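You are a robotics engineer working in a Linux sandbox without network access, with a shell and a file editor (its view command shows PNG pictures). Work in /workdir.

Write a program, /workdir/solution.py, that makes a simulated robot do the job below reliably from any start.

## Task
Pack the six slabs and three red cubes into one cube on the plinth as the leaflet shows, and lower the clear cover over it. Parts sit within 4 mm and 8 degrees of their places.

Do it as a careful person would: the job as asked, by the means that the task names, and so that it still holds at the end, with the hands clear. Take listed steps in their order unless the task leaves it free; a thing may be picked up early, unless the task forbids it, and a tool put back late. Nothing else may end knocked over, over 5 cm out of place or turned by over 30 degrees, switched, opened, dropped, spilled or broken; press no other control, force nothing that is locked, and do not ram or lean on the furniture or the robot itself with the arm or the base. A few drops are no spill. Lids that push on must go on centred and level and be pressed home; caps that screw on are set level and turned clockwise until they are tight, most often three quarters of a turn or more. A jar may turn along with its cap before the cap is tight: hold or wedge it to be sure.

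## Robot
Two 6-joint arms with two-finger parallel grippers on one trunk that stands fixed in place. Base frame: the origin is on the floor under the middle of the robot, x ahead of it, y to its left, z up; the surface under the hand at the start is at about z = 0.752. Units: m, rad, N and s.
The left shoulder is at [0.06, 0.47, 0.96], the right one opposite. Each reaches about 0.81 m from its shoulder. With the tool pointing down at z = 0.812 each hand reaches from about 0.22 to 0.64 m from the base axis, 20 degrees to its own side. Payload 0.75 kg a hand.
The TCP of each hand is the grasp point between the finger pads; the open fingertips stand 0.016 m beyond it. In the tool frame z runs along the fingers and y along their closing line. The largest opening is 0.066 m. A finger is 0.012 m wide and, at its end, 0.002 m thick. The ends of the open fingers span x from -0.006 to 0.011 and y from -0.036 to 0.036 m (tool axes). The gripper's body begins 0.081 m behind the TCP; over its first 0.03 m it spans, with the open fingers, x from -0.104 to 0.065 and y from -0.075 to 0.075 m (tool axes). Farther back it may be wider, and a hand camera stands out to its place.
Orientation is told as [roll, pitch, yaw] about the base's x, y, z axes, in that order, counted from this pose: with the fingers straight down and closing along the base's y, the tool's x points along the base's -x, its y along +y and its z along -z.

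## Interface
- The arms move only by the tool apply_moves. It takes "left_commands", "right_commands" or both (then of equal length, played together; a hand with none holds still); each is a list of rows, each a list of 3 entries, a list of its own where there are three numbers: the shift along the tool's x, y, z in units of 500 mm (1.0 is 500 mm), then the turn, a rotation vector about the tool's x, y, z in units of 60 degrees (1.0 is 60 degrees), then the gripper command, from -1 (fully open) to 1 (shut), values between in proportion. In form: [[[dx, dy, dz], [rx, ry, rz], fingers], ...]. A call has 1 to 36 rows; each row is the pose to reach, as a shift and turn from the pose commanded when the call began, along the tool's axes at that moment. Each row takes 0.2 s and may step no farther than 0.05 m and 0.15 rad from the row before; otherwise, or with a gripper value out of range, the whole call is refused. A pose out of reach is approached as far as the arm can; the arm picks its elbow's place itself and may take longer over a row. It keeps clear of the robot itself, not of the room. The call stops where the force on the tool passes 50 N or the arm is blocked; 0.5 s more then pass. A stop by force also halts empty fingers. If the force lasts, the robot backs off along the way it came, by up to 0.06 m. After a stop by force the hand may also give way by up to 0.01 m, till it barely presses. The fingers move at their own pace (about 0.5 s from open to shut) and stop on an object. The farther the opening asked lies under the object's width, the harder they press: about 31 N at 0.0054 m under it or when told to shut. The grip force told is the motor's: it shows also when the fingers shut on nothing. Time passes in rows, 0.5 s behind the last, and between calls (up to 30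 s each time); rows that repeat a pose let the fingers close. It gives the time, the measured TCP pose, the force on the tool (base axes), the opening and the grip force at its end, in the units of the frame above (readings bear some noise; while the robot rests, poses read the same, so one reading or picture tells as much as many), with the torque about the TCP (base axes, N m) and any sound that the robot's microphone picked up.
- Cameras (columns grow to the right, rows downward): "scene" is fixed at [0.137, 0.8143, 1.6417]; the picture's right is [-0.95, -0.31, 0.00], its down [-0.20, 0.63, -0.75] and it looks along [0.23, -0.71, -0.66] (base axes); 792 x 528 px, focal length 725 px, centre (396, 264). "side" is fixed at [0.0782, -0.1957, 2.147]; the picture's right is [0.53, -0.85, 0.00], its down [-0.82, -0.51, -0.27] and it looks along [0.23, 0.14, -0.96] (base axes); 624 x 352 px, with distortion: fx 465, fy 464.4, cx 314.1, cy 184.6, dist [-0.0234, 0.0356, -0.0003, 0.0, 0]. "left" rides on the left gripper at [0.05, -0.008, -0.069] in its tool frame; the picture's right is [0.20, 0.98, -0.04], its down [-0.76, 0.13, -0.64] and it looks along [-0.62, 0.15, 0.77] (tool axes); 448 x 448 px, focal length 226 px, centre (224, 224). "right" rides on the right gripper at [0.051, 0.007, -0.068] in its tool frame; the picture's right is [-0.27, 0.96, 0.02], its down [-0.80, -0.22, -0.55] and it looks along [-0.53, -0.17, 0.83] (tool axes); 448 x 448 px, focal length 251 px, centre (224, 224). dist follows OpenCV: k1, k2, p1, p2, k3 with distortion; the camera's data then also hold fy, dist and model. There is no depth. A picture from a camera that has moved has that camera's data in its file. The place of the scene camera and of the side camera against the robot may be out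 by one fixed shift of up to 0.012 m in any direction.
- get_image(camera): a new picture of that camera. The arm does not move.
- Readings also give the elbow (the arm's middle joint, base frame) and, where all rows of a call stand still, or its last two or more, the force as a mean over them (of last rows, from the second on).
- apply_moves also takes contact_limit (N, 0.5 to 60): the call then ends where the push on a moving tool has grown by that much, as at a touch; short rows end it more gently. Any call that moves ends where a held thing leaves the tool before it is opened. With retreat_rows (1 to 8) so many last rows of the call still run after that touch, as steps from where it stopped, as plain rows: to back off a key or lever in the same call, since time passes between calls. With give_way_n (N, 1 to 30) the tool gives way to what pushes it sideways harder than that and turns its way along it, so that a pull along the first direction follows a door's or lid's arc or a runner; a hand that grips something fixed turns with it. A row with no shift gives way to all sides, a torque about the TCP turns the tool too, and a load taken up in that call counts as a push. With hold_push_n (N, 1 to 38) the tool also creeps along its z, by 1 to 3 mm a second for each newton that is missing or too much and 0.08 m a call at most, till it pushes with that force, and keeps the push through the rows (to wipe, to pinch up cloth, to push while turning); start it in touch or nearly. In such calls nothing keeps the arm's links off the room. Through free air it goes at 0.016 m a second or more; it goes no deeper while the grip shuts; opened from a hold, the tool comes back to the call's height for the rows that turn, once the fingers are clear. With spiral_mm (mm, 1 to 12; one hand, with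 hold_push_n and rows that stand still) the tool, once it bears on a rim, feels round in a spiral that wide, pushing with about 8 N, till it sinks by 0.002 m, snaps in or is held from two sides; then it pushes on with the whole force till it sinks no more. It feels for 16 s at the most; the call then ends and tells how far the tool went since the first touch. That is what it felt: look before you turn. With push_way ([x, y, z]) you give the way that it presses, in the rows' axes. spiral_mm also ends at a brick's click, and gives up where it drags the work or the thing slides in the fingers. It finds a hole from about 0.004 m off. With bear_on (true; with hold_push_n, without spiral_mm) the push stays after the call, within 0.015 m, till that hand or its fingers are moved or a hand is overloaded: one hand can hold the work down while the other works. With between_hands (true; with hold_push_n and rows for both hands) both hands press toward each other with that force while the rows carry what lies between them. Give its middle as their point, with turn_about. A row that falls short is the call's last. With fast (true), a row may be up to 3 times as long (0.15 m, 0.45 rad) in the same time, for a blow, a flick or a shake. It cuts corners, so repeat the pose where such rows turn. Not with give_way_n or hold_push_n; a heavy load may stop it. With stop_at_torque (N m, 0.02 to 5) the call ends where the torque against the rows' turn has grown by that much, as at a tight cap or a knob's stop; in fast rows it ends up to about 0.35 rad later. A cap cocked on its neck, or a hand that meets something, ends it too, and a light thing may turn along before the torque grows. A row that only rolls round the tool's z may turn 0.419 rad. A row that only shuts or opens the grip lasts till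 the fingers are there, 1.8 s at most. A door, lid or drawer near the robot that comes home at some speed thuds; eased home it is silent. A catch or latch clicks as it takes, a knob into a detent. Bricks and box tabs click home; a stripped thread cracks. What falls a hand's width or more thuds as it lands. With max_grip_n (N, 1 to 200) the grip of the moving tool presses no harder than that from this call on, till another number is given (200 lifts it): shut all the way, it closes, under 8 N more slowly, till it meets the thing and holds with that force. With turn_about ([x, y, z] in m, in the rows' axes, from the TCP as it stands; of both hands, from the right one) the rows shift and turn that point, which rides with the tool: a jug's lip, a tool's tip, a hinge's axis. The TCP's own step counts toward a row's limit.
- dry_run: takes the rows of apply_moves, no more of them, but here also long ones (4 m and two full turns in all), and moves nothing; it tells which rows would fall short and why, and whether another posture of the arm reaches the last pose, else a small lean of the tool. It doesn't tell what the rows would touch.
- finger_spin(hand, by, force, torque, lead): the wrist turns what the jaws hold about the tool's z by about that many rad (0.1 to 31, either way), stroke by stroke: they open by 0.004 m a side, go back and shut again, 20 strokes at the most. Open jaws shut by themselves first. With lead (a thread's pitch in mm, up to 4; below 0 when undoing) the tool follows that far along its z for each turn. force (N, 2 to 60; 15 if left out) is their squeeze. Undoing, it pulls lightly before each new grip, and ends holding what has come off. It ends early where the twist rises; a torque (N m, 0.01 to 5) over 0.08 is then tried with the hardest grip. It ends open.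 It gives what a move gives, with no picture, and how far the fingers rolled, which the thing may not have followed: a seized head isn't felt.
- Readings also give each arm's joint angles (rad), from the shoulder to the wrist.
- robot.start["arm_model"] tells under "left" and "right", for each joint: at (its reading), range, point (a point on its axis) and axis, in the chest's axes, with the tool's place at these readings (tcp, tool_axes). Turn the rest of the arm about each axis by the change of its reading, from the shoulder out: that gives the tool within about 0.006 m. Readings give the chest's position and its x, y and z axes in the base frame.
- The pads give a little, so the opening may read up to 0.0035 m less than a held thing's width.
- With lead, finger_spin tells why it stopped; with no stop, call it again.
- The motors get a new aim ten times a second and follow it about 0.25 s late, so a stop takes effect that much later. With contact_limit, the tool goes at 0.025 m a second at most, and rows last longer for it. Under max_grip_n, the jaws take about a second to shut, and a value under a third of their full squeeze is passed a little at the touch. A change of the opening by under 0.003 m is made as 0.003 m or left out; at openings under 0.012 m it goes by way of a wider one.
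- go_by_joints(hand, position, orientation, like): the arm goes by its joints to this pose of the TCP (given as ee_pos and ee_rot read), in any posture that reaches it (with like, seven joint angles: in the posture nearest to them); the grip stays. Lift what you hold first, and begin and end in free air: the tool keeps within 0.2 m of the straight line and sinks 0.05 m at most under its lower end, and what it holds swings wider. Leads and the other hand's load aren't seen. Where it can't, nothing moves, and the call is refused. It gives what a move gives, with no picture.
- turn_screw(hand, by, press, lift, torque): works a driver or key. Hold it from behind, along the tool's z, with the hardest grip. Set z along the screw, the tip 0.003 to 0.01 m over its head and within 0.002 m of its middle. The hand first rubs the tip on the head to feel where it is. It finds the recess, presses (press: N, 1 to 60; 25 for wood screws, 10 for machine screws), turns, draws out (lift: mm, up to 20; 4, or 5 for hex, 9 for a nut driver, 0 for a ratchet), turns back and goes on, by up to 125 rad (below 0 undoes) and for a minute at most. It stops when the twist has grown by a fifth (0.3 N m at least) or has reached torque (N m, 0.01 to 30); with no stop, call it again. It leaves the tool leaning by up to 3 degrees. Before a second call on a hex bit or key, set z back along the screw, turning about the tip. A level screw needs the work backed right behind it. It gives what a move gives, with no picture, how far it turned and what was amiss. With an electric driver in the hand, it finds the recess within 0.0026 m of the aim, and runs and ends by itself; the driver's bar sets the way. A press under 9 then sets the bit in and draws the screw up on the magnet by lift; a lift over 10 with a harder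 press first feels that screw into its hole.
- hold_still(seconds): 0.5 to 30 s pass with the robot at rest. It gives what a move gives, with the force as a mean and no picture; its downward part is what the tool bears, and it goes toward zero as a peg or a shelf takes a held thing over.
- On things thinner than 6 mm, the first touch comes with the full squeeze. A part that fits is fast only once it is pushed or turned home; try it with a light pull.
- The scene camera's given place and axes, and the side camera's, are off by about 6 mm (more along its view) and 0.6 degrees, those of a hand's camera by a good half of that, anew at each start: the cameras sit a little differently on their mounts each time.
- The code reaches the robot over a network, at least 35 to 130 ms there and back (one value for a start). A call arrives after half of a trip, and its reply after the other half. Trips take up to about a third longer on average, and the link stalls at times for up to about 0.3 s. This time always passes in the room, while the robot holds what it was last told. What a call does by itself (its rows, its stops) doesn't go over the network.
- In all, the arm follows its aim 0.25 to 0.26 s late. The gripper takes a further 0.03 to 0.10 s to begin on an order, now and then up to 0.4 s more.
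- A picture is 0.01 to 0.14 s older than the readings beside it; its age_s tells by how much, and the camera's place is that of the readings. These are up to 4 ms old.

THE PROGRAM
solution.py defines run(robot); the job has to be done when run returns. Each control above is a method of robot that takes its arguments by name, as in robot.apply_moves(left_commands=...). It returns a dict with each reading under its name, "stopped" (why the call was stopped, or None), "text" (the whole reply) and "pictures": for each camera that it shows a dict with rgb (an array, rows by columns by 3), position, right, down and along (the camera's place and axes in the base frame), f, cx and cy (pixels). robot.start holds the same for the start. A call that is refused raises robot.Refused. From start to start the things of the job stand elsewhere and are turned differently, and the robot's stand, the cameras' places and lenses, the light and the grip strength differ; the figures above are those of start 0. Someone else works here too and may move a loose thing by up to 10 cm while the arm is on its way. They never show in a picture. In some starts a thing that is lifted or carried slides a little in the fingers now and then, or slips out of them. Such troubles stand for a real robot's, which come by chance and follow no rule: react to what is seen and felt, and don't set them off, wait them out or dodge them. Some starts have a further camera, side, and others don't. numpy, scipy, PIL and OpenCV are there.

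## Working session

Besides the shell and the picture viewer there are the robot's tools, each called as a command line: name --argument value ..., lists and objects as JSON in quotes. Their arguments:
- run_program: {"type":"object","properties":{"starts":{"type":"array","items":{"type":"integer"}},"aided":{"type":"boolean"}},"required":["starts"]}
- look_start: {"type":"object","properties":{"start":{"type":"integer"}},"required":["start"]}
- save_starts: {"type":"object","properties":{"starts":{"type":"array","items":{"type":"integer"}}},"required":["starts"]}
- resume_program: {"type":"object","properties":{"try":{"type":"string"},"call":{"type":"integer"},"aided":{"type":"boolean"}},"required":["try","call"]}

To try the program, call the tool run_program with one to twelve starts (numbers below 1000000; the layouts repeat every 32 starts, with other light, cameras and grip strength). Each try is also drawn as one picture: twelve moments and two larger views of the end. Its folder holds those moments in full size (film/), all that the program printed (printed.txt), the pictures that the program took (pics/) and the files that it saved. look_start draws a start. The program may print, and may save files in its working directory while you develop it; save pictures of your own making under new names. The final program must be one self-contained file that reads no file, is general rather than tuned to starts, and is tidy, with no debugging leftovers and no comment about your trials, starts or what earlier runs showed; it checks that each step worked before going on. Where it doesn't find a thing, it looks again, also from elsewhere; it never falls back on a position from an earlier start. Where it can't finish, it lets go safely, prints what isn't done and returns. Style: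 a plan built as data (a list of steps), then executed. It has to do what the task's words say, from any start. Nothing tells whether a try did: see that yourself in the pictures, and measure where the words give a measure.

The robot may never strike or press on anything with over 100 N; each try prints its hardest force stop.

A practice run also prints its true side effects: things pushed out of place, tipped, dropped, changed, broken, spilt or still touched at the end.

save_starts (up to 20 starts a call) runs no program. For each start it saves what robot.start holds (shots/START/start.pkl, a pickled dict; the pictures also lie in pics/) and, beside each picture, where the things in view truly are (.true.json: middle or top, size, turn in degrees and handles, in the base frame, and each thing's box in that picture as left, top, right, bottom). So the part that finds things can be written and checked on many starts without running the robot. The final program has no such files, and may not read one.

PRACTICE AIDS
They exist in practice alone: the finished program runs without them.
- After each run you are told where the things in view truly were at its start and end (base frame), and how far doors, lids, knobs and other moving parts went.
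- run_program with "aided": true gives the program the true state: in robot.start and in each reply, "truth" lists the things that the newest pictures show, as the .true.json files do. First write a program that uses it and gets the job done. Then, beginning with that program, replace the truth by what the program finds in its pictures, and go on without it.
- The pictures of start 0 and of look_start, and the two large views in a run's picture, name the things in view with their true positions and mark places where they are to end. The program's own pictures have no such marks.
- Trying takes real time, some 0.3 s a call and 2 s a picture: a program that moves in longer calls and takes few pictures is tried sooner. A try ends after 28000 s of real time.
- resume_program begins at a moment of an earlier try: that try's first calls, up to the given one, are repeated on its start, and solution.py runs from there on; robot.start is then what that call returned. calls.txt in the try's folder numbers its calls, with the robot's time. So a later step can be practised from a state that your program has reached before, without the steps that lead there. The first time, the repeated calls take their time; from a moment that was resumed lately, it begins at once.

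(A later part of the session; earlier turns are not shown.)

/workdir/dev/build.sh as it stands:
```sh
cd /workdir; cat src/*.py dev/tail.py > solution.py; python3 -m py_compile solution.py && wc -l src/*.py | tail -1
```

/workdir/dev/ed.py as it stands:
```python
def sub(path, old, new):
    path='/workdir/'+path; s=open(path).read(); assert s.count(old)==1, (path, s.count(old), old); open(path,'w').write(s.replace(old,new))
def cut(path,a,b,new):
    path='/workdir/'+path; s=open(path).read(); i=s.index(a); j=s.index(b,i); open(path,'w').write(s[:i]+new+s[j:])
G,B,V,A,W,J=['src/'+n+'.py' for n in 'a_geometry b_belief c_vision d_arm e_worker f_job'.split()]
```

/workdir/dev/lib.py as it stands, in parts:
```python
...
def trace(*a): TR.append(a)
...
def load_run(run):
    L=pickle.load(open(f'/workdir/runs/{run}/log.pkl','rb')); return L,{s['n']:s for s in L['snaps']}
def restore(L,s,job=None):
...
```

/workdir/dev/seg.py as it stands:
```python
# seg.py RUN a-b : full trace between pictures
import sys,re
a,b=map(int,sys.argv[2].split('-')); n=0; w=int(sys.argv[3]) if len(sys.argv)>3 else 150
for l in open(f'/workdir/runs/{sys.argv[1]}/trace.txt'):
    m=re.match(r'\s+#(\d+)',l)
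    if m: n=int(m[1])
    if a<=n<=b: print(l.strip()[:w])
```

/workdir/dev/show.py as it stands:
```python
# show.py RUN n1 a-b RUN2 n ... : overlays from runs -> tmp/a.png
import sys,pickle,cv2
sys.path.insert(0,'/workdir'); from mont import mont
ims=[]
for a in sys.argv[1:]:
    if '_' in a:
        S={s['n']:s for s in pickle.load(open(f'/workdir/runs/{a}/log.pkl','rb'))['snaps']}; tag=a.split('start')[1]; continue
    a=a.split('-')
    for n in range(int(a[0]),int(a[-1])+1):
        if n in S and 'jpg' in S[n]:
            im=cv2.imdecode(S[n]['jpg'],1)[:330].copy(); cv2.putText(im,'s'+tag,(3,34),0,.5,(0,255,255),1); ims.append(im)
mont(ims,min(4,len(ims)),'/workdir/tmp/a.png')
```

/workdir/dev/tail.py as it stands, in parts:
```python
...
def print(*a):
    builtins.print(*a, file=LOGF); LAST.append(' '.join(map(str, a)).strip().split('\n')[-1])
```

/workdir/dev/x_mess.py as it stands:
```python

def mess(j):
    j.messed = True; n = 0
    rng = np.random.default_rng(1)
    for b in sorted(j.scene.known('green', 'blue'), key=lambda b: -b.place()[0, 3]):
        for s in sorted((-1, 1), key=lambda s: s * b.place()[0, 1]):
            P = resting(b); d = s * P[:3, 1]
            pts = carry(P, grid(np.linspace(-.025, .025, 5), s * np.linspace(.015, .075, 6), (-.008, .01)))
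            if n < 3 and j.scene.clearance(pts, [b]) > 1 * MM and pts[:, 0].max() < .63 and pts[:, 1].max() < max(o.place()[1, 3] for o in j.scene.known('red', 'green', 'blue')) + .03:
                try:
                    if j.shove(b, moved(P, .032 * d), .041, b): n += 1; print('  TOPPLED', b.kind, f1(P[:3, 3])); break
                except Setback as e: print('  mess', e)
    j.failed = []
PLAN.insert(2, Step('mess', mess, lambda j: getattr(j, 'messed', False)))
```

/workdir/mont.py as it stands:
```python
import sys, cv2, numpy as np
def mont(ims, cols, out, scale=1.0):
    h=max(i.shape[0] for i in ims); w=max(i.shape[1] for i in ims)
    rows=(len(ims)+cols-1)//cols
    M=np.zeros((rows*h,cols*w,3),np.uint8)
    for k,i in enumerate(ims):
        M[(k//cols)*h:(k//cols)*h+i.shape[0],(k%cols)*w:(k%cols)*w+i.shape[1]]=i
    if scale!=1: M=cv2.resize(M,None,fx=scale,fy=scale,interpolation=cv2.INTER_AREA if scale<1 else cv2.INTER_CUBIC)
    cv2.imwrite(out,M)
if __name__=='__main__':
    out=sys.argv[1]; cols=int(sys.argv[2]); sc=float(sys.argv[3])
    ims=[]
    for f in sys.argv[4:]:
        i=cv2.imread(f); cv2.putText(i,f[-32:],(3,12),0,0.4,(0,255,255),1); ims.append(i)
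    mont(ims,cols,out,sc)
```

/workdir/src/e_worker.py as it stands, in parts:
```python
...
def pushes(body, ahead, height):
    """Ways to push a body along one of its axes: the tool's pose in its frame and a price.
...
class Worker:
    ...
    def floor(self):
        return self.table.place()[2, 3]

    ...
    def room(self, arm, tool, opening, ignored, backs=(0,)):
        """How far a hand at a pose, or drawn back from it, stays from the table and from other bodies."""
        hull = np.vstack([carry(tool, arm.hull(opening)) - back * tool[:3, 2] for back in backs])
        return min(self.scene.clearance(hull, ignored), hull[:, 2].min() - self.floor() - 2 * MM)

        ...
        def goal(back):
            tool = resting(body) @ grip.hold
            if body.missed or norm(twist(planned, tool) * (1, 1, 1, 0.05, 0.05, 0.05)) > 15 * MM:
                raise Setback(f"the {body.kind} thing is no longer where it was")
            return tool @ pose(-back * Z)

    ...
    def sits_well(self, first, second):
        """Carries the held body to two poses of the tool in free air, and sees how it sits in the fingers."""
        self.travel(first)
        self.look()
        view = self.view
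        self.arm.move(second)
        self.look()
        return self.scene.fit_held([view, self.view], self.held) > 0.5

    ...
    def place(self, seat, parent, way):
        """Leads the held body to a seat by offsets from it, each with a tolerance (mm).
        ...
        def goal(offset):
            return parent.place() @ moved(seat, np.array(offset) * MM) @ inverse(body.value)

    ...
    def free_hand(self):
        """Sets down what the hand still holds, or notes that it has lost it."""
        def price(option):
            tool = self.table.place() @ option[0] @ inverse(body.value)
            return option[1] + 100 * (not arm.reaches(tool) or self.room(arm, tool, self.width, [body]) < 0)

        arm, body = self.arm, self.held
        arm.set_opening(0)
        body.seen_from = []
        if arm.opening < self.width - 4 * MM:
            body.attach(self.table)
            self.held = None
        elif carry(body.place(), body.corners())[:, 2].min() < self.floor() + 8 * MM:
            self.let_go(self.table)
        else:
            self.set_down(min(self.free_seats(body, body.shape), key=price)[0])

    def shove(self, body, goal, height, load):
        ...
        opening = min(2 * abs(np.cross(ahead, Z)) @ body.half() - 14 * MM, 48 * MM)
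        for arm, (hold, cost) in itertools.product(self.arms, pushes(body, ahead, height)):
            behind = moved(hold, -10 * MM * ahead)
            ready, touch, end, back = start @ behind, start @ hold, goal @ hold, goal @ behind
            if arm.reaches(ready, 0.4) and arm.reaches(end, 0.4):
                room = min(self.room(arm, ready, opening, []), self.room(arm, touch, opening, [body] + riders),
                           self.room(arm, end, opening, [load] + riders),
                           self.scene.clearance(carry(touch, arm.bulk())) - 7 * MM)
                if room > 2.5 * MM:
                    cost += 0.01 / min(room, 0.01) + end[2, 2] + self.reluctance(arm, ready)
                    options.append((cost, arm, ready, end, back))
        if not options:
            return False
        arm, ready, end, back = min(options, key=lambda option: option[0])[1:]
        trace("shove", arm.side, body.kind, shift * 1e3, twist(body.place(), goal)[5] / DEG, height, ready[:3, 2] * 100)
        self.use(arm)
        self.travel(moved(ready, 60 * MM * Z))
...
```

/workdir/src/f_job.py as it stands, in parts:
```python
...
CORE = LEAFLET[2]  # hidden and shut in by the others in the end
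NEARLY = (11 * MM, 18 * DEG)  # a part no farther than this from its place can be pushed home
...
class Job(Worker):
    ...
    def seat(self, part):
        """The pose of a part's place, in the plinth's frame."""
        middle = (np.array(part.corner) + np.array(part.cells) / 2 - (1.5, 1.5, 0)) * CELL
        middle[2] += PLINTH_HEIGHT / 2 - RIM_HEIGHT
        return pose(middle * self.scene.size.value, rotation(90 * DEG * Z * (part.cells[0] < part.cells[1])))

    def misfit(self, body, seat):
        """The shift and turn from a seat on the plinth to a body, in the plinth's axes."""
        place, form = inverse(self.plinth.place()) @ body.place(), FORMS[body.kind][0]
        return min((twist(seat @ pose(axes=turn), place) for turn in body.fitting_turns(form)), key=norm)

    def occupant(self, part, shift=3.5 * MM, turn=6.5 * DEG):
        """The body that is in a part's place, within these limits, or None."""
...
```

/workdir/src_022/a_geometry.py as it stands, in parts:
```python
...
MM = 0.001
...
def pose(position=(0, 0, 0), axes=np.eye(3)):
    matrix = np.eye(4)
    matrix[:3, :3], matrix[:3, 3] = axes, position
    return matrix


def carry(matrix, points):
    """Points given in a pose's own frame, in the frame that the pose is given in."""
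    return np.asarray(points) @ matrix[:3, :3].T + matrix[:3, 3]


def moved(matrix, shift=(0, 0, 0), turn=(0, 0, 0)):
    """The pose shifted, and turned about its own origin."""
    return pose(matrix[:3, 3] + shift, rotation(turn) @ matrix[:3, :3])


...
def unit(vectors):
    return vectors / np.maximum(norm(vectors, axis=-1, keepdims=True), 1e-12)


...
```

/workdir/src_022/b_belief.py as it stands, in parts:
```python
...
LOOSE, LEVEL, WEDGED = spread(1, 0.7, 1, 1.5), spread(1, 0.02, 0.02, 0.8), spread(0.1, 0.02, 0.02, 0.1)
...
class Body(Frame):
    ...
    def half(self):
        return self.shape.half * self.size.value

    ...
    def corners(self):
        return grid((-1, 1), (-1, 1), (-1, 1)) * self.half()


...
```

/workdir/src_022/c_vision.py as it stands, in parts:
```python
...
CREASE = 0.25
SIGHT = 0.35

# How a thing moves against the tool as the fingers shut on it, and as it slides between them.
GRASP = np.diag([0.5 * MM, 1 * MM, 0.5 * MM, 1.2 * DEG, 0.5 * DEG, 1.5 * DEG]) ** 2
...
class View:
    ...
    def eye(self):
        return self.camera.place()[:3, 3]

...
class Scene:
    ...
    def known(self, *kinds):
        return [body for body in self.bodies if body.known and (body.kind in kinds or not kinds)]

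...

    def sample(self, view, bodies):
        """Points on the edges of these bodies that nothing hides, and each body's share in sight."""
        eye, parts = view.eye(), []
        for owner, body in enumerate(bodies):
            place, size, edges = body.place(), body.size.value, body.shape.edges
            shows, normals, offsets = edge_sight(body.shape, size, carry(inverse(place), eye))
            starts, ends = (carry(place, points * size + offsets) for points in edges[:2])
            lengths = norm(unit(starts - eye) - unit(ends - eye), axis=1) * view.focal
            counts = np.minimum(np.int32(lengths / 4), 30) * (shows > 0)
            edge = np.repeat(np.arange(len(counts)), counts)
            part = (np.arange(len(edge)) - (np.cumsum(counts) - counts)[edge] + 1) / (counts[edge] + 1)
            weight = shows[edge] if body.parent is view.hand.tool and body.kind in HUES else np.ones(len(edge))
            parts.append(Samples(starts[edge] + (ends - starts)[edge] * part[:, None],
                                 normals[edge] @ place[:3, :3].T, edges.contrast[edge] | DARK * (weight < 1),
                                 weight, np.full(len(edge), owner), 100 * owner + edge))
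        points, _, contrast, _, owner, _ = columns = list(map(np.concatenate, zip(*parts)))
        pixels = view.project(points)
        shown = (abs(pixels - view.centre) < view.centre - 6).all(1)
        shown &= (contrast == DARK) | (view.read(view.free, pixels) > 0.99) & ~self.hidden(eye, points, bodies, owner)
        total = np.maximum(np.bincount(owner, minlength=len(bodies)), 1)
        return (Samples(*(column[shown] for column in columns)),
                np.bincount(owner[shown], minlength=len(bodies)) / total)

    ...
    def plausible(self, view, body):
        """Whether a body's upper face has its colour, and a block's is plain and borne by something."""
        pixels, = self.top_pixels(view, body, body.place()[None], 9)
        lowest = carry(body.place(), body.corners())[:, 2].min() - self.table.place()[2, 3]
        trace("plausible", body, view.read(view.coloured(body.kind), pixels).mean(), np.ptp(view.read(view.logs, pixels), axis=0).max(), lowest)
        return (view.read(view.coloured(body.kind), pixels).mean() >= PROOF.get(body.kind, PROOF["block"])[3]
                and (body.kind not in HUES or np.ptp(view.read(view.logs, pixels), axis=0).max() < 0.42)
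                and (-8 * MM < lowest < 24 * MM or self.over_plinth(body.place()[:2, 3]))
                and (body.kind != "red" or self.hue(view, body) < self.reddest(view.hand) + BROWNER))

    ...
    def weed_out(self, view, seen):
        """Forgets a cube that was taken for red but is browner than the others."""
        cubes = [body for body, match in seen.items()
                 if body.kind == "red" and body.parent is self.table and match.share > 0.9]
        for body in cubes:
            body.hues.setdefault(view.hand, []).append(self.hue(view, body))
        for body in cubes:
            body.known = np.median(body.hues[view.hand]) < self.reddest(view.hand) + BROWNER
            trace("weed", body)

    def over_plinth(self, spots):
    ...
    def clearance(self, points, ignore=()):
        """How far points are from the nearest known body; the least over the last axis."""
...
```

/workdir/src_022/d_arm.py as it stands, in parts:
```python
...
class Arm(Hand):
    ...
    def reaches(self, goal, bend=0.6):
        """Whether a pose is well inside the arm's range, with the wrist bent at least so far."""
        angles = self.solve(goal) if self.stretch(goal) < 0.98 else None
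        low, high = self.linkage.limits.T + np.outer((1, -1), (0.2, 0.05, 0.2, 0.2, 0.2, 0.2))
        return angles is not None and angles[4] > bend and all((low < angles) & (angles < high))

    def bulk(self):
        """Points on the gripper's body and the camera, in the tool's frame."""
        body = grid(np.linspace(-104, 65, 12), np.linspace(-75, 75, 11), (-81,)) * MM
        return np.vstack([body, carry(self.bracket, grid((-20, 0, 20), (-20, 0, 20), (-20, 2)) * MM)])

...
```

View /workdir/tmp/a.png

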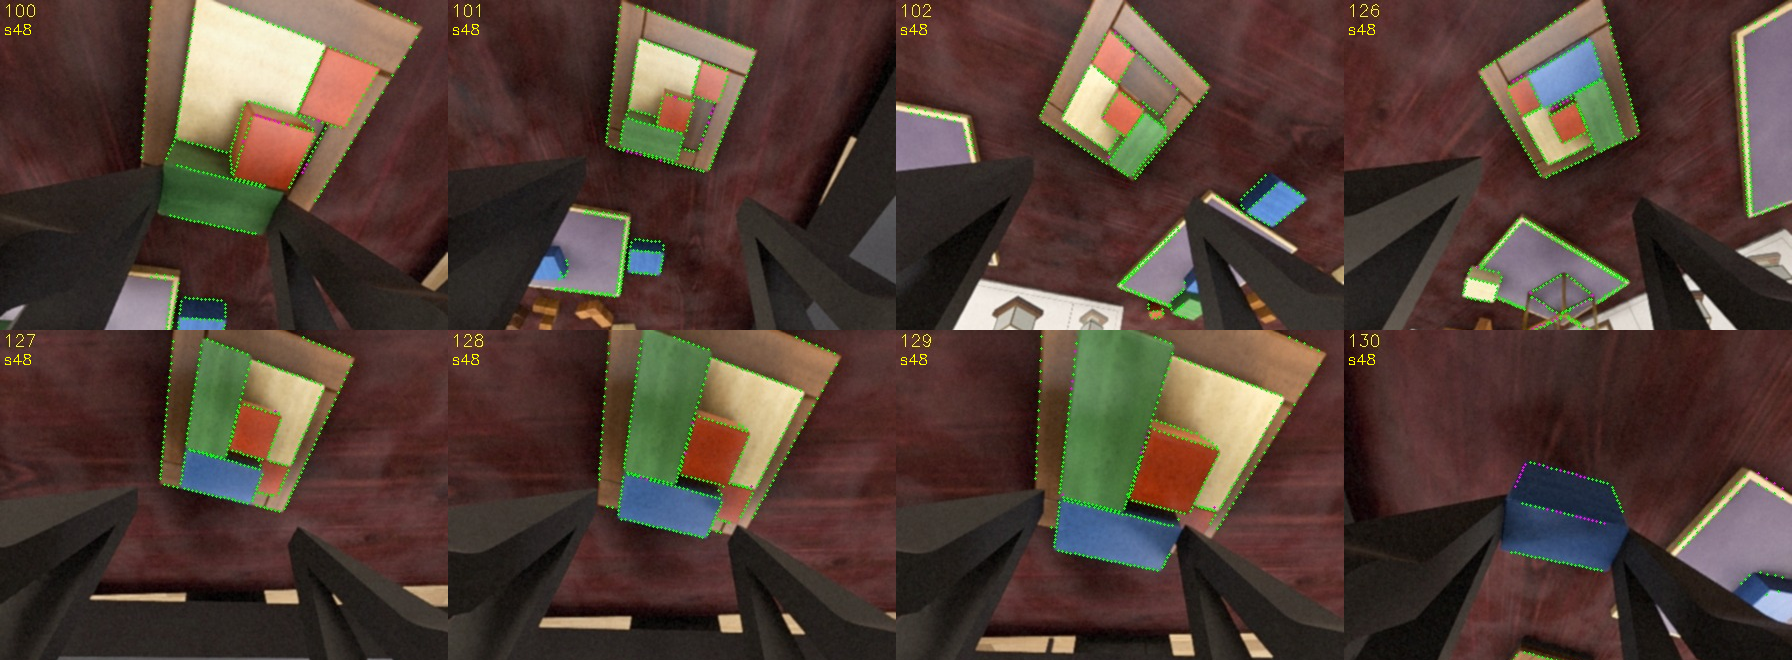

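```bash
cd /workdir/dev && cat > t_core.py <<'E'
from lib import *
L,S=load_run('023_start48'); j=restore(L,S[127]); self=j
part=CORE; body=j.occupant(part,*NEARLY); print(body.freedom is LEVEL)
miss=j.misfit(body,j.seat(part)); axis=0
shift = np.eye(3)[axis] * (np.copysign(0.2 * MM, miss[axis]) - miss[axis]); goal=j.plinth.place() @ moved(body.value, shift, -miss[3:]); height=15*MM; load=body
start = pose(body.place()[:3, 3], goal[:3, :3])
shift, riders, options = (goal - start)[:3, 3] * (X + Y), self.scene.riders(load), []
ahead = np.round(unit(shift) @ goal[:3, :3])
opening = min(2 * abs(np.cross(ahead, Z)) @ body.half() - 14 * MM, 48 * MM)
for arm, (hold, cost) in itertools.product(self.arms, pushes(body, ahead, height)):
    behind = moved(hold, -10 * MM * ahead)
    ready, touch, end, back = start @ behind, start @ hold, goal @ hold, goal @ behind
    if arm.reaches(ready, 0.4) and arm.reaches(end, 0.4):
        print(arm.side,ready[:3,2],np.array([self.room(arm, ready, opening, []), self.room(arm, touch, opening, [body] + riders),self.room(arm, end, opening, [load] + riders),self.scene.clearance(carry(touch, arm.bulk())) - 7 * MM])*1e3)
for n in (100,103,120,124,126): print(n,[S[n]['free'][i] for i,b in enumerate(j.scene.bodies) if b.kind=='red'])
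E
OPENBLAS_NUM_THREADS=1 python3 t_core.py; cd ..; python3 dev/seg.py 023_start197 26-34 190;  python3 dev/seg.py 023_start197 64-84 170; python3 dev/show.py 023_start197 65 66 67 68 69 70 71 72
```

```text
True
left [ 0.252 -0.054 -0.966] [ 1.791  1.769  1.759 61.226]
left [ 0.169 -0.036 -0.985] [ 2.024  2.002  1.991 70.896]
left [ 0.084 -0.017 -0.996] [ 2.272  2.25   2.24  71.039]
left [-0.001  0.001 -1.   ] [ 2.5    2.479  2.469 69.893]
left [-0.086  0.019 -0.996] [ 2.179  1.822  1.812 68.785]
left [ 0.252 -0.054 -0.966] [ 1.945  1.922  1.912 43.527]
left [ 0.169 -0.036 -0.985] [ 2.154  2.132  2.121 47.933]
left [ 0.084 -0.017 -0.996] [ 2.345  2.324  2.314 52.368]
left [-0.001  0.001 -1.   ] [ 2.501  2.479  2.469 56.793]
left [-0.086  0.019 -0.996] [ 2.177  1.778  1.768 61.144]
right [ 0.252 -0.054 -0.966] [ 1.791  1.769  1.759 61.226]
right [ 0.169 -0.036 -0.985] [ 2.024  2.002  1.991 70.896]
right [ 0.084 -0.017 -0.996] [ 2.272  2.25   2.24  78.299]
right [-0.001  0.001 -1.   ] [ 2.5    2.479  2.469 78.816]
right [-0.086  0.019 -0.996] [ 2.179  1.822  1.812 77.793]
right [-0.171  0.038 -0.985] [ 1.865  1.615  1.606 76.845]
right [ 0.252 -0.054 -0.966] [ 1.945  1.922  1.912 43.803]
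right [ 0.169 -0.036 -0.985] [ 2.154  2.132  2.121 48.254]
right [ 0.084 -0.017 -0.996] [ 2.345  2.324  2.314 52.703]
right [-0.001  0.001 -1.   ] [ 2.501  2.479  2.469 57.117]
right [-0.086  0.019 -0.996] [ 2.177  1.778  1.768 61.252]
right [-0.171  0.038 -0.985] [ 1.863  1.616  1.607 64.818]
100 [1, 1, 0]
103 [1, 1, 0]
120 [1, 1, 0]
124 [1, 1, 0]
126 [1, 1, 0]
#26 c112 r k13 bl8/9 bl10/9 gr10/9 gr6/9 pl10/9 co1/9 re10/9 re10/9 re10/9 bo5/9 bo2/9
STEP mess call 112 k 0.952
shove left green [-25.7  19.1  -0. ] 1.1752954834768252e-15 0.041 [ 20.8 -15.4 -96.6]
#27 c119 l k13 gr10/9 gr7/9 bo1/4 | gr10/9 gr7/9
miss [-0.0 0.2 1.6] [-0.1 0.1 -0.0]
TOPPLED green [556.9 114.9 777.1]
STEP pack the cream part at cell (1, 0, 0) call 122 k 0.952
grip right cream [391.3 -199.3 766.8] lean 0 -0 w [45.3 59.3] cost 0.3
#28 c126 r k13 co7/9 cr7/9 cr10/9 bo4/9
#29 c129 r k13 co6/8 cr5/9 cr10/9 bo3/7 | AGAIN board 0.35/0.74>0.92/7
miss [-0.7 0.2 -1.0] [0.2 0.1 -0.1]
#30 c131 r k13 co7/7 cr4/9 cr9/9 bo3/5 | co7/7 cr4/9 cr9/9 | AGAIN board 0.31/0.00>0.77/6
miss [0.8 -1.5 -1.0] [-0.1 0.0 -0.5]
gripped [45.3 44.1]
#31 c136 r k13 pl4/9 re2/9 re10/9 bo1/9
#32 c138 r k13 pl4/9 re10/9 bo1/9
hold cream 0.99>0.99 [-0.2 -0.2 -0.3 -0.6  0.9  0.2]
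#33 c140 r k13 pl4/9 re8/9 bo1/9
miss [0.9 1.0 2.5] [0.3 -0.0 -0.4] held [2.2 -0.7 11.5] [-0.3 -0.1]
#34 c142 r k13 pl5/9 re8/9 bo1/8
miss [0.7 -0.2 0.4] [-0.3 0.6 -0.2] held [2.2 -0.7 11.5] [-0.3 -0.1]
#64 c222 l k13 pl4/9 cr6/9 bo1/6
miss [-0.6 0.4 0.5] [-0.7 0.7 0.0] held [3.1 -0.4 16.1] [-0.5 0.0]
#65 c229 l k13 pl8/9 cr7/9 re10/9 re7/9 bo2/9 bo1/9
#66 c231 l k13 pl8/7 co5/8 cr7/9 re10/9 re8/9 bo1/9
#67 c233 l k13 bl5/9 gr6/9 pl8/9 co9/7 cr6/9 re10/9 re10/9 re10/9 bo4/9 bo4/9
SEEN [338.9 -14.1] cr[0.6 -0.3 0.8] y-0 t0 re[0.8 -0.6 0.1] y0 t0 re[0.2 1.4 -0.0] y0 t0
TRUE [335.0 -14.0] cr[0.2 0.1 0.0] y0 t0 re[0.3 -0.3 0.0] y0 t0 re[0.4 2.2 0.3] y0 t0
STEP pack the green part at cell (1, 2, 0) call 233 k 0.949
grip left green [508.0 137.4 762.5] lean 0 0 w [45.2 59.2] cost 0.2
#68 c236 l k13 bl4/9 bl8/9 gr7/7 gr1/9 re9/9 bo3/9
Setback in 'pack the green part at cell (1, 2, 0)': the green thing is no longer where it was
STEP pack the green part at cell (1, 2, 0) call 237 k 0.948
#69 c241 l k13 bl2/9 bl10/9 gr6/6 pl8/9 co9/7 cr6/9 re10/9 re6/9 re10/9 bo4/9 bo1/9
#70 c243 l k13 pl8/8 co0/7 cr10/9 cr6/9 re10/9 re9/9 bo2/9 bo3/9
#71 c245 l k13 pl7/9 cr7/9 re10/8 re7/9 bo1/9 bo2/9
SEEN [339.0 -14.3] cr[0.4 -0.1 0.8] y-0 t0 re[0.7 -0.5 0.1] y0 t0 re[0.3 1.6 -0.1] y-0 t0
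TRUE [335.0 -14.0] cr[0.2 0.1 0.0] y0 t0 re[0.3 -0.3 0.0] y0 t0 re[0.4 2.2 0.3] y0 t0
grip left green [520.4 140.7 752.7] lean 10 -10 w [45.1 59.1] cost 0.9
#72 c249 l k13 bl2/9 bl5/9 gr7/7 re7/9 bo3/9
#73 c252 l k13 bl2/9 bl3/9 gr7/6 bo2/6
miss [-0.4 -0.6 0.2] [-0.1 0.2 -0.3]
#74 c254 l k13 bl1/9 bl2/9 gr6/6 bo2/5 | bl1/9 bl2/9 gr6/6
miss [-0.2 0.5 0.3] [-0.0 0.3 0.0]
gripped [45.1 44.1]
#75 c258 l k13 bl2/4 gr7/9 pl4/9 cr2/9 re10/9 re10/9 re3/9 bo3/6 | gr7/9 pl4/9 cr2/9 re10/9 re10/9 re3/9 bo3/6
#76 c260 l k13 bl2/7 gr5/9 pl4/9 cr3/9 re10/9 re7/9 re4/9 bo3/6
hold green 0.52>0.52 [-1.4 -0.6  0.  -0.2  0.7 -0.4]
#77 c262 l k13 bl2/8 gr4/9 pl3/9 cr3/9 re10/9 re4/9 re5/9 bo3/7
miss [-0.6 2.5 1.4] [0.4 0.0 -0.1] held [12.4 -0.4 22.2] [-11.2 -0.3]
#78 c264 l k13 bl2/8 gr5/9 pl4/9 cr3/9 re10/9 re5/9 re4/8 bo3/7
miss [-1.2 0.1 1.0] [-0.2 0.1 -0.1] held [12.4 -0.4 22.2] [-11.2 -0.3]
#79 c266 l k13 bl2/9 pl2/9 cr3/9 re10/9 re5/9 bo3/7
miss [-0.1 0.4 0.9] [-0.1 0.0 -0.5] held [12.4 -0.4 22.2] [-11.2 -0.3]
#80 c268 l k13 bl2/9 pl2/9 cr4/9 re10/9 re7/7 bo3/7
miss [-0.1 -1.4 1.7] [0.1 -0.2 0.0] held [12.4 -0.4 22.2] [-11.2 -0.3]
#81 c270 l k13 bl2/9 pl2/8 cr5/9 re10/5 re7/7 bo3/7 | bl2/9 pl2/9 cr5/9 re7/9 bo3/7 | AGAIN plinth 1.00/0.58>0.79/15
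miss [-0.6 -1.2 1.7] [0.4 0.1 0.1] held [12.4 -0.4 22.2] [-11.2 -0.2]
#82 c272 l k13 bl2/9 pl2/8 cr4/7 re10/9 re7/4 bo3/7 | bl2/9 pl2/8 cr4/7 re10/9 bo3/7 | AGAIN plinth 1.00/0.64>0.78/14
miss [-0.8 -0.9 1.8] [0.5 0.1 0.2] held [12.4 -0.4 22.2] [-11.2 -0.2]
#83 c274 l k13 bl2/9 pl2/9 cr4/8 re9/9 re7/4 bo3/7 | bl2/9 pl2/9 cr4/8 re9/9 bo3/7 | AGAIN plinth 0.96/0.65>0.80/16
miss [-0.0 -1.0 0.6] [-0.1 -0.1 -0.1] held [12.4 -0.4 22.2] [-11.2 -0.2]
#84 c276 l k13 bl3/9 pl1/9 cr4/8 re9/9 re7/4 bo3/7 | bl3/9 pl1/9 cr5/8 re9/9 bo3/7 | AGAIN plinth 0.94/0.63>0.87/18
miss [1.4 0.8 -0.2] [-0.0 0.1 -0.4] held [12.4 -0.4 22.2] [-11.2 -0.2]
```

View /workdir/tmp/a.png

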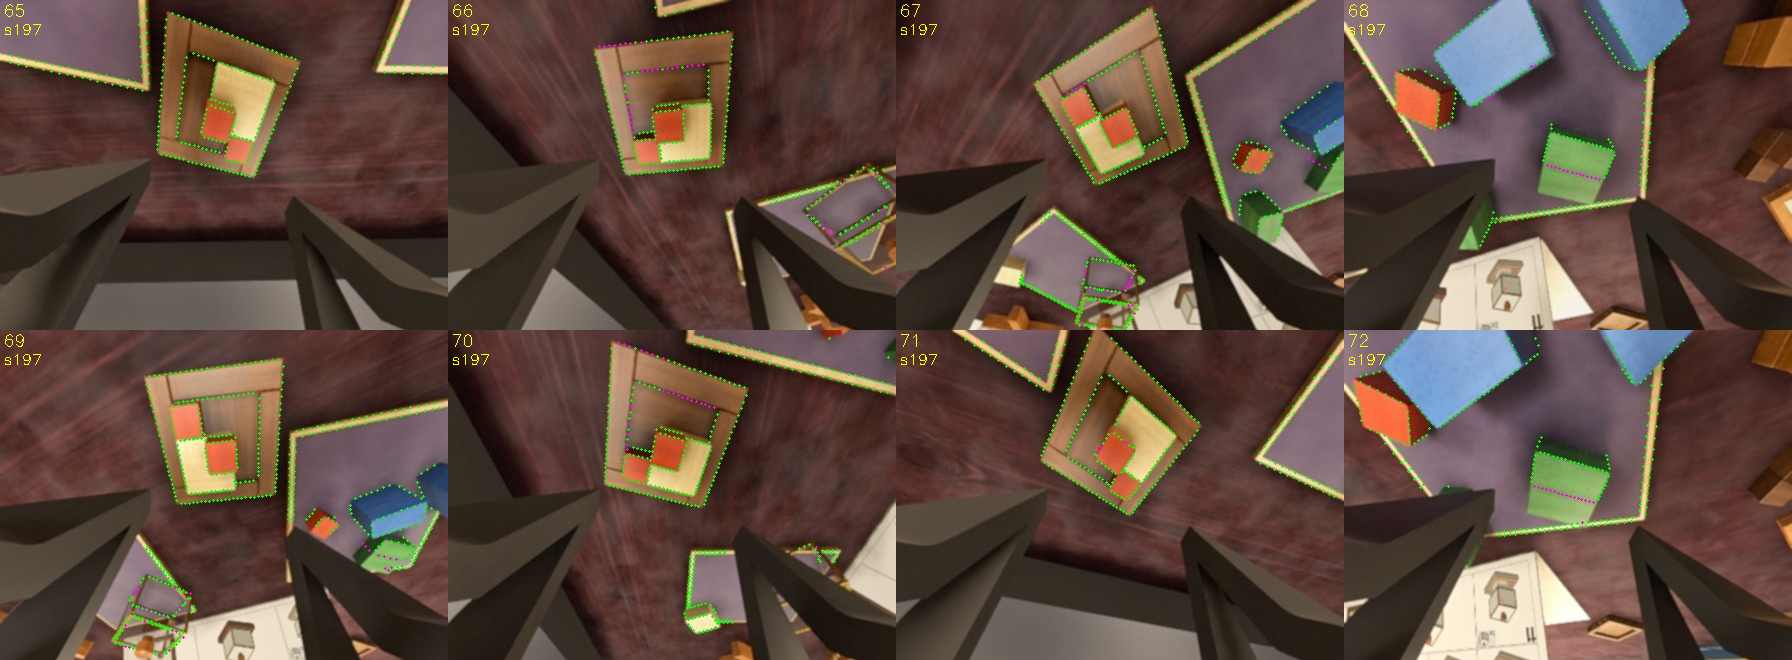

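```bash
cd /workdir && cat runs/01[4-9]*/trace.txt runs/02*/trace.txt | grep -o 'hold [a-z]* [0-9.]*>[0-9.]*' | sed 's/ [0-9.]*>/ /' | awk '{printf "%.1f\n", int($3*10)/10}' | sort | uniq -c; grep -H 'hold [a-z]* [0-9.]*>0\.[0-6]' runs/01[4-9]*/trace.txt runs/02*/trace.txt | cut -c1-130
```

```text
      1 0.5
      2 0.6
      6 0.7
     37 0.8
    304 0.9
    201 1.0
runs/017_start129/trace.txt:   hold red 0.65>0.67 [ 0.2 -1.4 -0.3  0.5  0.5 -0.5]
runs/019_start131/trace.txt:   hold cover 0.38>0.63 [ 4.3  1.9 -3.6 -0.5 -0.3 -0.2]
runs/023_start197/trace.txt:   hold green 0.52>0.52 [-1.4 -0.6  0.  -0.2  0.7 -0.4]
```

```bash
cd /workdir/dev && python3 - <<'E'
from ed import *
sub(V,'''        lowest = carry(body.place(), body.corners())[:, 2].min() - self.table.place()[2, 3]
''','')
sub(V,'axis=0).max(), lowest)','axis=0).max(), self.footing(body))')
sub(V,'(-8 * MM < lowest < 24 * MM or','(SUNK < self.footing(body) < 24 * MM or')
sub(V,'''    def sample(self, view, bodies):''','''    def footing(self, body):
        """How high a body's lowest corner is above the table."""
        return carry(body.place(), body.corners())[:, 2].min() - self.table.place()[2, 3]

    def sample(self, view, bodies):''')
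sub(V,'''SIGHT = 0.35
''','''SIGHT = 0.35
SUNK = -8 * MM  # a fit that reaches so far into the table is wrong
''')
sub(V,'''"""Forgets a cube that was taken for red but is browner than the others."""''','''"""Forgets a cube that was taken for red but is browner than the others, and a body that seems sunk."""''')
sub(V,'''            trace("weed", body)
''','''        for body in seen:
            body.known = body.known and self.footing(body) > SUNK
            trace("weed", body)
''')
sub(W,'carry(body.place(), body.corners())[:, 2].min() < self.floor() + 8 * MM','self.scene.footing(body) < 8 * MM')
sub(W,'self.held) > 0.5','self.held) > 0.6')
sub(W,'if room > 2.5 * MM:','if room > 2 * MM:')
E
cat > t_sunk.py <<'E'
from lib import *
for run in sys.argv[1:]:
    run=os.path.basename(run); L,S=load_run(run); j=None; low=(1,)
    for n in S:
        j=restore(L,S[n],j)
        for b in j.scene.known(): low=min(low,(j.scene.footing(b),n,b.kind))
    print(run,'%.1f %d %s'%(low[0]*1e3,*low[1:]),end='; ')
E
OPENBLAS_NUM_THREADS=1 python3 t_sunk.py ../runs/017_* ../runs/02*
```

```text
017_start106 -1.2 216 board; 017_start128 -0.9 241 board; 017_start129 -0.9 52 red; 017_start130 -1.4 220 board; 017_start131 -0.7 190 board; 017_start132 -1.6 212 board; 017_start133 -0.7 80 board; 017_start135 -1.8 185 board; 017_start137 -0.7 210 board; 017_start143 -0.6 107 board; 020_start134 -1.1 149 board; 020_start136 -1.1 5 blue; 020_start138 -1.3 239 board; 020_start139 -1.1 46 board; 020_start140 -0.8 63 board; 020_start141 -0.8 207 board; 020_start142 -1.0 189 board; 020_start160 -0.9 195 board; 020_start161 -1.0 6 red; 020_start163 -1.2 3 red; Traceback (most recent call last):
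  File "/workdir/dev/t_sunk.py", line 5, in <module>
    j=restore(L,S[n],j)
  File "/workdir/dev/lib.py", line 26, in restore
    job=job or Job(Dummy(L['start'])); it=job.belief.items
               ~~~^^^^^^^^^^^^^^^^^^^
  File "/workdir/src/f_job.py", line 30, in __init__
    super().__init__(robot)
    ~~~~~~~~~~~~~~~~^^^^^^^
  File "/workdir/src/e_worker.py", line 58, in __init__
    self.arms = [Arm(robot, self.belief, side) for side in ("left", "right")]
                 ~~~^^^^^^^^^^^^^^^^^^^^^^^^^^
  File "/workdir/src/d_arm.py", line 12, in __init__
    super().__init__(belief, robot.start, side)
    ~~~~~~~~~~~~~~~~^^^^^^^^^^^^^^^^^^^^^^^^^^^
  File "/workdir/src/b_belief.py", line 201, in __init__
    self.bracket = inverse(self.told(start)) @ camera_pose(start["pictures"][side])
                                                           ~~~~~~~~~~~~~~~~~^^^^^^
KeyError: 'left'
```

```bash
cd /workdir/dev && OPENBLAS_NUM_THREADS=1 python3 t_sunk.py ../runs/022* ../runs/023*
```

```text
022_start16 -0.6 18 red; 022_start162 -1.0 196 board; 022_start164 -1.3 215 board; 022_start165 -0.7 117 board; 022_start167 -2.0 46 cream; 022_start17 -0.6 122 board; 022_start18 -0.6 155 board; 022_start19 -0.8 23 red; 022_start20 -0.4 33 board; 022_start21 -0.7 34 red; 023_start196 -1.4 202 board; 023_start197 -12.7 73 green; 023_start199 -1.8 218 board; 023_start48 -1.1 49 blue; 023_start49 -0.5 172 board; 023_start50 -0.9 232 plinth; 
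```

```bash
cd /workdir && ls -d runs/01[0-9]_* runs/02*| wc -l; grep -H "Setback.*left the tool" runs/*/trace.txt | sed "s/\/trace.txt:Setback in//; s/stopped in.*//; s/runs\///" 
```

```text
100
010_start12 'pack the blue part at cell (0, 1, 0)': the left arm was stopped: 
010_start4 'push the plinth back to where it stood': the left arm was stopped: 
010_start7 'push the plinth back to where it stood': the left arm was stopped: 
013_start11 'push the plinth back to where it stood': the left arm was stopped: 
013_start3 'push the plinth back to where it stood': the left arm was stopped: 
013_start4 'push the plinth back to where it stood': the right arm was stopped: 
014_start32 'lower the cover over the cube': 
014_start32 'lower the cover over the cube': 
014_start32 'lower the cover over the cube': 
014_start44 'lower the cover over the cube': 
017_start106 'pack the cream part at cell (0, 1, 2)': 
017_start129 'lower the cover over the cube': 
017_start129 'lower the cover over the cube': 
017_start130 'lower the cover over the cube': 
017_start131 'lower the cover over the cube': 
022_start167 'pack the cream part at cell (1, 0, 0)': 
022_start20 'pack the cream part at cell (1, 0, 0)': 
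022_start20 'lower the cover over the cube': 
022_start21 'pack the blue part at cell (2, 0, 1)': 
```

```bash
cd /workdir && bash dev/build.sh; sed -i 's/s \* np.linspace(.015, .075, 6)/s * np.linspace(.015, .066, 6)/' dev/x_mess.py; cat dev/x_mess.py >> solution.py; python3 -m py_compile solution.py;  cat src/*.py | grep -v '^ *trace(' | awk 'length>120{print NR": "length": "$0}'
```

```text
 1856 total
```

run_program --starts '[51,52,53,197,200,201,202,203]' --aided true

```text
start 51: the program ran to its end; ended at 825 s after 584 calls; force stops 0; side effects: cube unit0 is still touched; picture: runs/024_start51/film.png
truly, at the start (base frame, m): cube puzzle plinth middle [0.49, -0.107, 0.756], turned -86.0 degrees; cream slab middle [0.44, -0.283, 0.767], turned -74.0 degrees; red cube middle [0.649, 0.124, 0.767], turned -32.0 degrees; red cube middle [0.425, 0.135, 0.756], turned -137.0 degrees; green slab middle [0.554, 0.155, 0.779], turned -63.0 degrees; blue slab middle [0.612, 0.102, 0.779], turned 35.0 degrees; cream slab middle [0.435, -0.362, 0.767], turned 99.0 degrees; green slab middle [0.593, 0.015, 0.779], turned 154.0 degrees; blue slab middle [0.519, 0.114, 0.779], turned 162.0 degrees; red cube middle [0.5, 0.182, 0.767], turned 117.0 degrees; clear cover middle [0.526, -0.262, 0.806], turned -175.0 degrees; purple small triangle middle [0.493, 0.69, 0.749], turned -13.0 degrees; yellow square middle [0.486, 0.615, 0.749], turned -53.0 degrees; teal small triangle middle [0.488, 0.54, 0.748], turned -83.0 degrees; blue large triangle middle [0.598, 0.694, 0.749], turned -90.0 degrees; tangram tray middle [0.591, 0.578, 0.749], turned -87.0 degrees
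truly, at the end (base frame, m): 
done 190 321MB Not done: pack the red part at cell (2, 2, 2); lower the cover over the cube; push the plinth back to where it stood; centre the cover; take the hands

start 52: the program ran to its end; ended at 1766 s after 1226 calls; force stops 0; side effects: the hand isn't clear of cube cover; picture: runs/024_start52/film.png
truly, at the start (base frame, m): 
truly, at the end (base frame, m): 
done 421 529MB RuntimeError: dev cut

start 53: the program ran to its end; ended at 1089 s after 764 calls; force stops 0; side effects: none; picture: runs/024_start53/film.png
truly, at the start (base frame, m): cube puzzle plinth middle [0.5, 0.036, 0.759], turned 77.0 degrees; cream slab middle [0.398, -0.053, 0.77], turned -137.0 degrees; red cube middle [0.384, 0.351, 0.759], turned -146.0 degrees; red cube middle [0.434, 0.212, 0.77], turned -47.0 degrees; green slab middle [0.488, 0.308, 0.782], turned -168.0 degrees; blue slab middle [0.547, 0.273, 0.782], turned -141.0 degrees; cream slab middle [0.365, -0.124, 0.77], turned -34.0 degrees; green slab middle [0.547, 0.206, 0.782], turned 53.0 degrees; blue slab middle [0.502, 0.25, 0.782], turned 87.0 degrees; red cube middle [0.433, 0.32, 0.77], turned -83.0 degrees; clear cover middle [0.459, -0.151, 0.807], turned 177.0 degrees; purple parts board middle [0.442, -0.136, 0.753], turned -117.0 degrees; purple parts board middle [0.488, 0.257, 0.753], turned -107.0 degrees; ell-shaped cube piece middle [0.437, 0.409, 0.777], turned -19.0 degrees; left-screw cube piece middle [0.513, 0.398, 0.767], turned 135.0 degrees; cherry puzzle frame middle [0.484, -0.324, 0.783], turned -9.0 degrees
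truly, at the end (base frame, m): 
truly, parts that move: timer dial turns from 0 (shut) to 355 (open) degrees: 0 at the start, 0 to 0 on the way, 0 at the end; sliding lid of the secret box slides from 0 (shut) to 68 (open) mm: 0 at the start, 0 to 0 on the way, 0 at the end
done 255 361MB The cube is packed and covered.

start 197: the program ran to its end; ended at 1420 s after 922 calls; force stops 0; side effects: none; picture: runs/024_start197/film.png
truly, at the start (base frame, m): cube puzzle plinth middle [0.491, -0.054, 0.755], turned -13.0 degrees; cream slab middle [0.387, -0.199, 0.766], turned 81.0 degrees; red cube middle [0.387, 0.15, 0.766], turned -161.0 degrees; red cube middle [0.369, 0.097, 0.766], turned -58.0 degrees; green slab middle [0.553, 0.113, 0.777], turned 53.0 degrees; blue slab middle [0.455, 0.183, 0.777], turned -67.0 degrees; cream slab middle [0.387, -0.29, 0.766], turned 117.0 degrees; green slab middle [0.524, 0.042, 0.777], turned -24.0 degrees; blue slab middle [0.451, 0.123, 0.777], turned 5.0 degrees; red cube middle [0.452, 0.064, 0.766], turned 131.0 degrees; clear cover middle [0.511, -0.191, 0.803], turned 124.0 degrees; purple parts board middle [0.464, -0.239, 0.749], turned -91.0 degrees; purple parts board middle [0.468, 0.116, 0.749], turned -101.0 degrees; ell-shaped cube piece middle [0.42, 0.288, 0.763], turned -98.0 degrees; left-screw cube piece middle [0.492, 0.269, 0.762], turned 161.0 degrees; cherry puzzle frame middle [0.515, -0.445, 0.779], turned -5.0 degrees
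truly, at the end (base frame, m): cube puzzle plinth middle [0.482, -0.055, 0.755], turned -13.0 degrees; cream slab middle [0.475, -0.041, 0.819], turned 167.0 degrees; red cube middle [0.456, -0.071, 0.774], turned -13.0 degrees; red cube middle [0.483, -0.054, 0.797], turned -13.0 degrees; green slab middle [0.499, -0.035, 0.785], turned -14.0 degrees; blue slab middle [0.464, -0.038, 0.785], turned -13.0 degrees; cream slab middle [0.492, -0.068, 0.774], turned -103.0 degrees; green slab middle [0.467, -0.074, 0.808], turned 167.0 degrees; blue slab middle [0.503, -0.07, 0.808], turned 167.0 degrees; red cube middle [0.51, -0.037, 0.819], turned -103.0 degrees; clear cover middle [0.482, -0.054, 0.814], turned -13.0 degrees; zigzag cube piece middle [0.392, 0.443, 0.754], turned -45.0 degrees; small corner cube piece middle [0.38, 0.378, 0.753], turned -103.0 degrees; teal small triangle middle [0.369, 0.558, 0.748], turned -78.0 degrees; tee-shaped cube piece middle [0.471, 0.472, 0.754], turned -34.0 degrees; ell-shaped cube piece middle [0.42, 0.288, 0.763], turned -98.0 degrees
done 304 420MB The cube is packed and covered.

start 200: the program ran to its end; ended at 1132 s after 821 calls; force stops 0; side effects: none; picture: runs/024_start200/film.png
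truly, at the start (base frame, m): cube puzzle plinth middle [0.531, -0.034, 0.753], turned -3.0 degrees; cream slab middle [0.556, -0.189, 0.764], turned -99.0 degrees; red cube middle [0.44, 0.201, 0.764], turned -89.0 degrees; red cube middle [0.438, 0.101, 0.764], turned 50.0 degrees; green slab middle [0.59, 0.199, 0.776], turned -14.0 degrees; blue slab middle [0.417, 0.221, 0.764], turned -18.0 degrees; cream slab middle [0.441, -0.208, 0.764], turned 10.0 degrees; green slab middle [0.556, 0.067, 0.776], turned 143.0 degrees; blue slab middle [0.522, 0.169, 0.776], turned -8.0 degrees; red cube middle [0.489, 0.107, 0.764], turned 27.0 degrees; clear cover middle [0.525, -0.289, 0.8], turned -41.0 degrees; purple small triangle middle [0.447, 0.725, 0.747], turned -10.0 degrees; yellow square middle [0.445, 0.649, 0.747], turned 130.0 degrees; teal small triangle middle [0.443, 0.573, 0.747], turned -80.0 degrees; purple parts board middle [0.51, -0.225, 0.748], turned -113.0 degrees; blue large triangle middle [0.552, 0.735, 0.747], turned -87.0 degrees
truly, at the end (base frame, m): 
done 271 405MB The cube is packed and covered.

start 201: the program ran to its end; ended at 869 s after 630 calls; force stops 0; side effects: none; picture: runs/024_start201/film.png
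truly, at the start (base frame, m): cube puzzle plinth middle [0.492, -0.04, 0.768], turned -86.0 degrees; cream slab middle [0.505, -0.188, 0.779], turned -179.0 degrees; red cube middle [0.462, 0.203, 0.779], turned -68.0 degrees; red cube middle [0.43, 0.176, 0.779], turned 99.0 degrees; green slab middle [0.566, 0.185, 0.791], turned 3.0 degrees; blue slab middle [0.512, 0.209, 0.791], turned -16.0 degrees; cream slab middle [0.428, -0.304, 0.779], turned 166.0 degrees; green slab middle [0.519, 0.144, 0.791], turned -15.0 degrees; blue slab middle [0.585, 0.13, 0.791], turned -158.0 degrees; red cube middle [0.508, 0.104, 0.779], turned 84.0 degrees; clear cover middle [0.524, -0.282, 0.816], turned -116.0 degrees; purple parts board middle [0.508, 0.149, 0.762], turned -96.0 degrees; ell-shaped cube piece middle [0.475, 0.31, 0.766], turned -111.0 degrees; left-screw cube piece middle [0.553, 0.287, 0.776], turned 121.0 degrees; purple parts board middle [0.499, -0.236, 0.762], turned -89.0 degrees; small corner cube piece middle [0.445, 0.394, 0.767], turned -54.0 degrees
truly, at the end (base frame, m): cube puzzle plinth middle [0.464, -0.038, 0.768], turned -87.0 degrees; cream slab middle [0.477, -0.049, 0.787], turned 3.0 degrees; red cube middle [0.465, -0.038, 0.81], turned 94.0 degrees; red cube middle [0.443, -0.063, 0.787], turned -87.0 degrees; green slab middle [0.455, -0.062, 0.822], turned 4.0 degrees; blue slab middle [0.441, -0.028, 0.799], turned -176.0 degrees; cream slab middle [0.453, -0.028, 0.833], turned 94.0 degrees; green slab middle [0.474, -0.015, 0.799], turned -176.0 degrees; blue slab middle [0.488, -0.048, 0.822], turned -176.0 degrees; red cube middle [0.486, -0.014, 0.833], turned 94.0 degrees; clear cover middle [0.463, -0.038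, 0.828], turned 94.0 degrees; small corner cube piece middle [0.445, 0.394, 0.767], turned -54.0 degrees; zigzag cube piece middle [0.459, 0.485, 0.766], turned 86.0 degrees; ell-shaped cube piece middle [0.475, 0.31, 0.766], turned -111.0 degrees; cherry puzzle frame middle [0.537, -0.426, 0.793], turned -8.0 degrees; upper cherry bar middle [0.536, -0.43, 0.782], turned 37.0 degrees
done 209 338MB The cube is packed and covered.

start 202: the program ran to its end; ended at 1106 s after 830 calls; force stops 0; side effects: none; picture: runs/024_start202/film.png
truly, at the start (base frame, m): cube puzzle plinth middle [0.442, -0.015, 0.763], turned -48.0 degrees; cream slab middle [0.428, -0.148, 0.774], turned -179.0 degrees; red cube middle [0.461, 0.233, 0.774], turned 138.0 degrees; red cube middle [0.43, 0.175, 0.774], turned -75.0 degrees; green slab middle [0.613, 0.197, 0.785], turned -17.0 degrees; blue slab middle [0.538, 0.221, 0.785], turned -145.0 degrees; cream slab middle [0.384, -0.24, 0.769], turned -152.0 degrees; green slab middle [0.5, 0.13, 0.785], turned 43.0 degrees; blue slab middle [0.551, 0.082, 0.785], turned 77.0 degrees; red cube middle [0.585, 0.152, 0.774], turned 147.0 degrees; clear cover middle [0.542, -0.209, 0.81], turned -54.0 degrees; purple parts board middle [0.509, -0.195, 0.757], turned -92.0 degrees; yellow square middle [0.512, 0.69, 0.756], turned -56.0 degrees; cherry puzzle frame middle [0.515, -0.4, 0.788], turned -12.0 degrees; purple small triangle middle [0.522, 0.765, 0.756], turned -16.0 degrees; teal small triangle middle [0.502, 0.615, 0.756], turned -86.0 degrees
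truly, at the end (base frame, m): cube puzzle plinth middle [0.428, 0.011, 0.763], turned -48.0 degrees; cream slab middle [0.413, 0.012, 0.827], turned 132.0 degrees; red cube middle [0.427, -0.021, 0.782], turned 42.0 degrees; red cube middle [0.429, 0.01, 0.804], turned 132.0 degrees; green slab middle [0.436, -0.014, 0.816], turned -138.0 degrees; blue slab middle [0.453, 0.018, 0.816], turned -138.0 degrees; cream slab middle [0.444, 0.01, 0.782], turned 42.0 degrees; green slab middle [0.422, 0.035, 0.793], turned -85.0 degrees; blue slab middle [0.404, 0.004, 0.793], turned 42.0 degrees; red cube middle [0.43, 0.043, 0.827], turned -138.0 degrees; clear cover middle [0.429, 0.01, 0.822], turned -138.0 degrees; cherry puzzle frame middle [0.515, -0.4, 0.788], turned -12.0 degrees; code card middle [0.434, -0.554, 0.753], turned -88.0 degrees; upper cherry bar middle [0.514, -0.404, 0.776], turned 33.0 degrees; lower cherry bar middle [0.514, -0.404, 0.776], turned -57.0 degrees; small corner cube piece middle [0.502, 0.42, 0.761], turned -75.0 degrees
done 285 429MB The cube is packed and covered.

start 203: the program ran to its end; ended at 1239 s after 848 calls; force stops 0; side effects: none; picture: runs/024_start203/film.png
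truly, at the start (base frame, m): cube puzzle plinth middle [0.506, 0.101, 0.765], turned -178.0 degrees; cream slab middle [0.494, -0.01, 0.775], turned -13.0 degrees; red cube middle [0.548, 0.328, 0.775], turned -160.0 degrees; red cube middle [0.416, 0.39, 0.765], turned 28.0 degrees; green slab middle [0.501, 0.316, 0.787], turned 151.0 degrees; blue slab middle [0.596, 0.242, 0.787], turned 146.0 degrees; cream slab middle [0.404, -0.141, 0.775], turned 11.0 degrees; green slab middle [0.438, 0.306, 0.787], turned -106.0 degrees; blue slab middle [0.587, 0.298, 0.787], turned -25.0 degrees; red cube middle [0.501, 0.222, 0.775], turned 113.0 degrees; clear cover middle [0.548, -0.122, 0.812], turned 164.0 degrees; purple parts board middle [0.513, -0.098, 0.758], turned -107.0 degrees; purple parts board middle [0.514, 0.288, 0.758], turned -103.0 degrees; ell-shaped cube piece middle [0.469, 0.465, 0.764], turned -85.0 degrees; left-screw cube piece middle [0.542, 0.444, 0.772], turned 83.0 degrees; small corner cube piece middle [0.437, 0.546, 0.764], turned -73.0 degrees
truly, at the end (base frame, m): cube puzzle plinth middle [0.506, 0.079, 0.765], turned -178.0 degrees; cream slab middle [0.495, 0.091, 0.83], turned -88.0 degrees; red cube middle [0.507, 0.08, 0.807], turned 2.0 degrees; red cube middle [0.529, 0.104, 0.83], turned -178.0 degrees; green slab middle [0.518, 0.103, 0.796], turned -178.0 degrees; blue slab middle [0.53, 0.069, 0.819], turned -178.0 degrees; cream slab middle [0.519, 0.069, 0.784], turned -88.0 degrees; green slab middle [0.496, 0.056, 0.819], turned -178.0 degrees; blue slab middle [0.484, 0.09, 0.796], turned -178.0 degrees; red cube middle [0.485, 0.056, 0.784], turned -178.0 degrees; clear cover middle [0.506, 0.078, 0.825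], turned -178.0 degrees; ell-shaped cube piece middle [0.469, 0.465, 0.764], turned -85.0 degrees; code card middle [0.48, -0.437, 0.754], turned -82.0 degrees; small corner cube piece middle [0.437, 0.546, 0.764], turned -73.0 degrees; timer dial middle [0.485, -0.587, 0.801], turned to 0.0 degrees (shut 0.0, open 355.0); timer middle [0.485, -0.587, 0.77], turned -105.0 degrees
truly, parts that move: timer dial turns from 0 (shut) to 355 (open) degrees: 0 at the start, 0 to 0 on the way, 0 at the end
done 283 424MB The cube is packed and covered.
```

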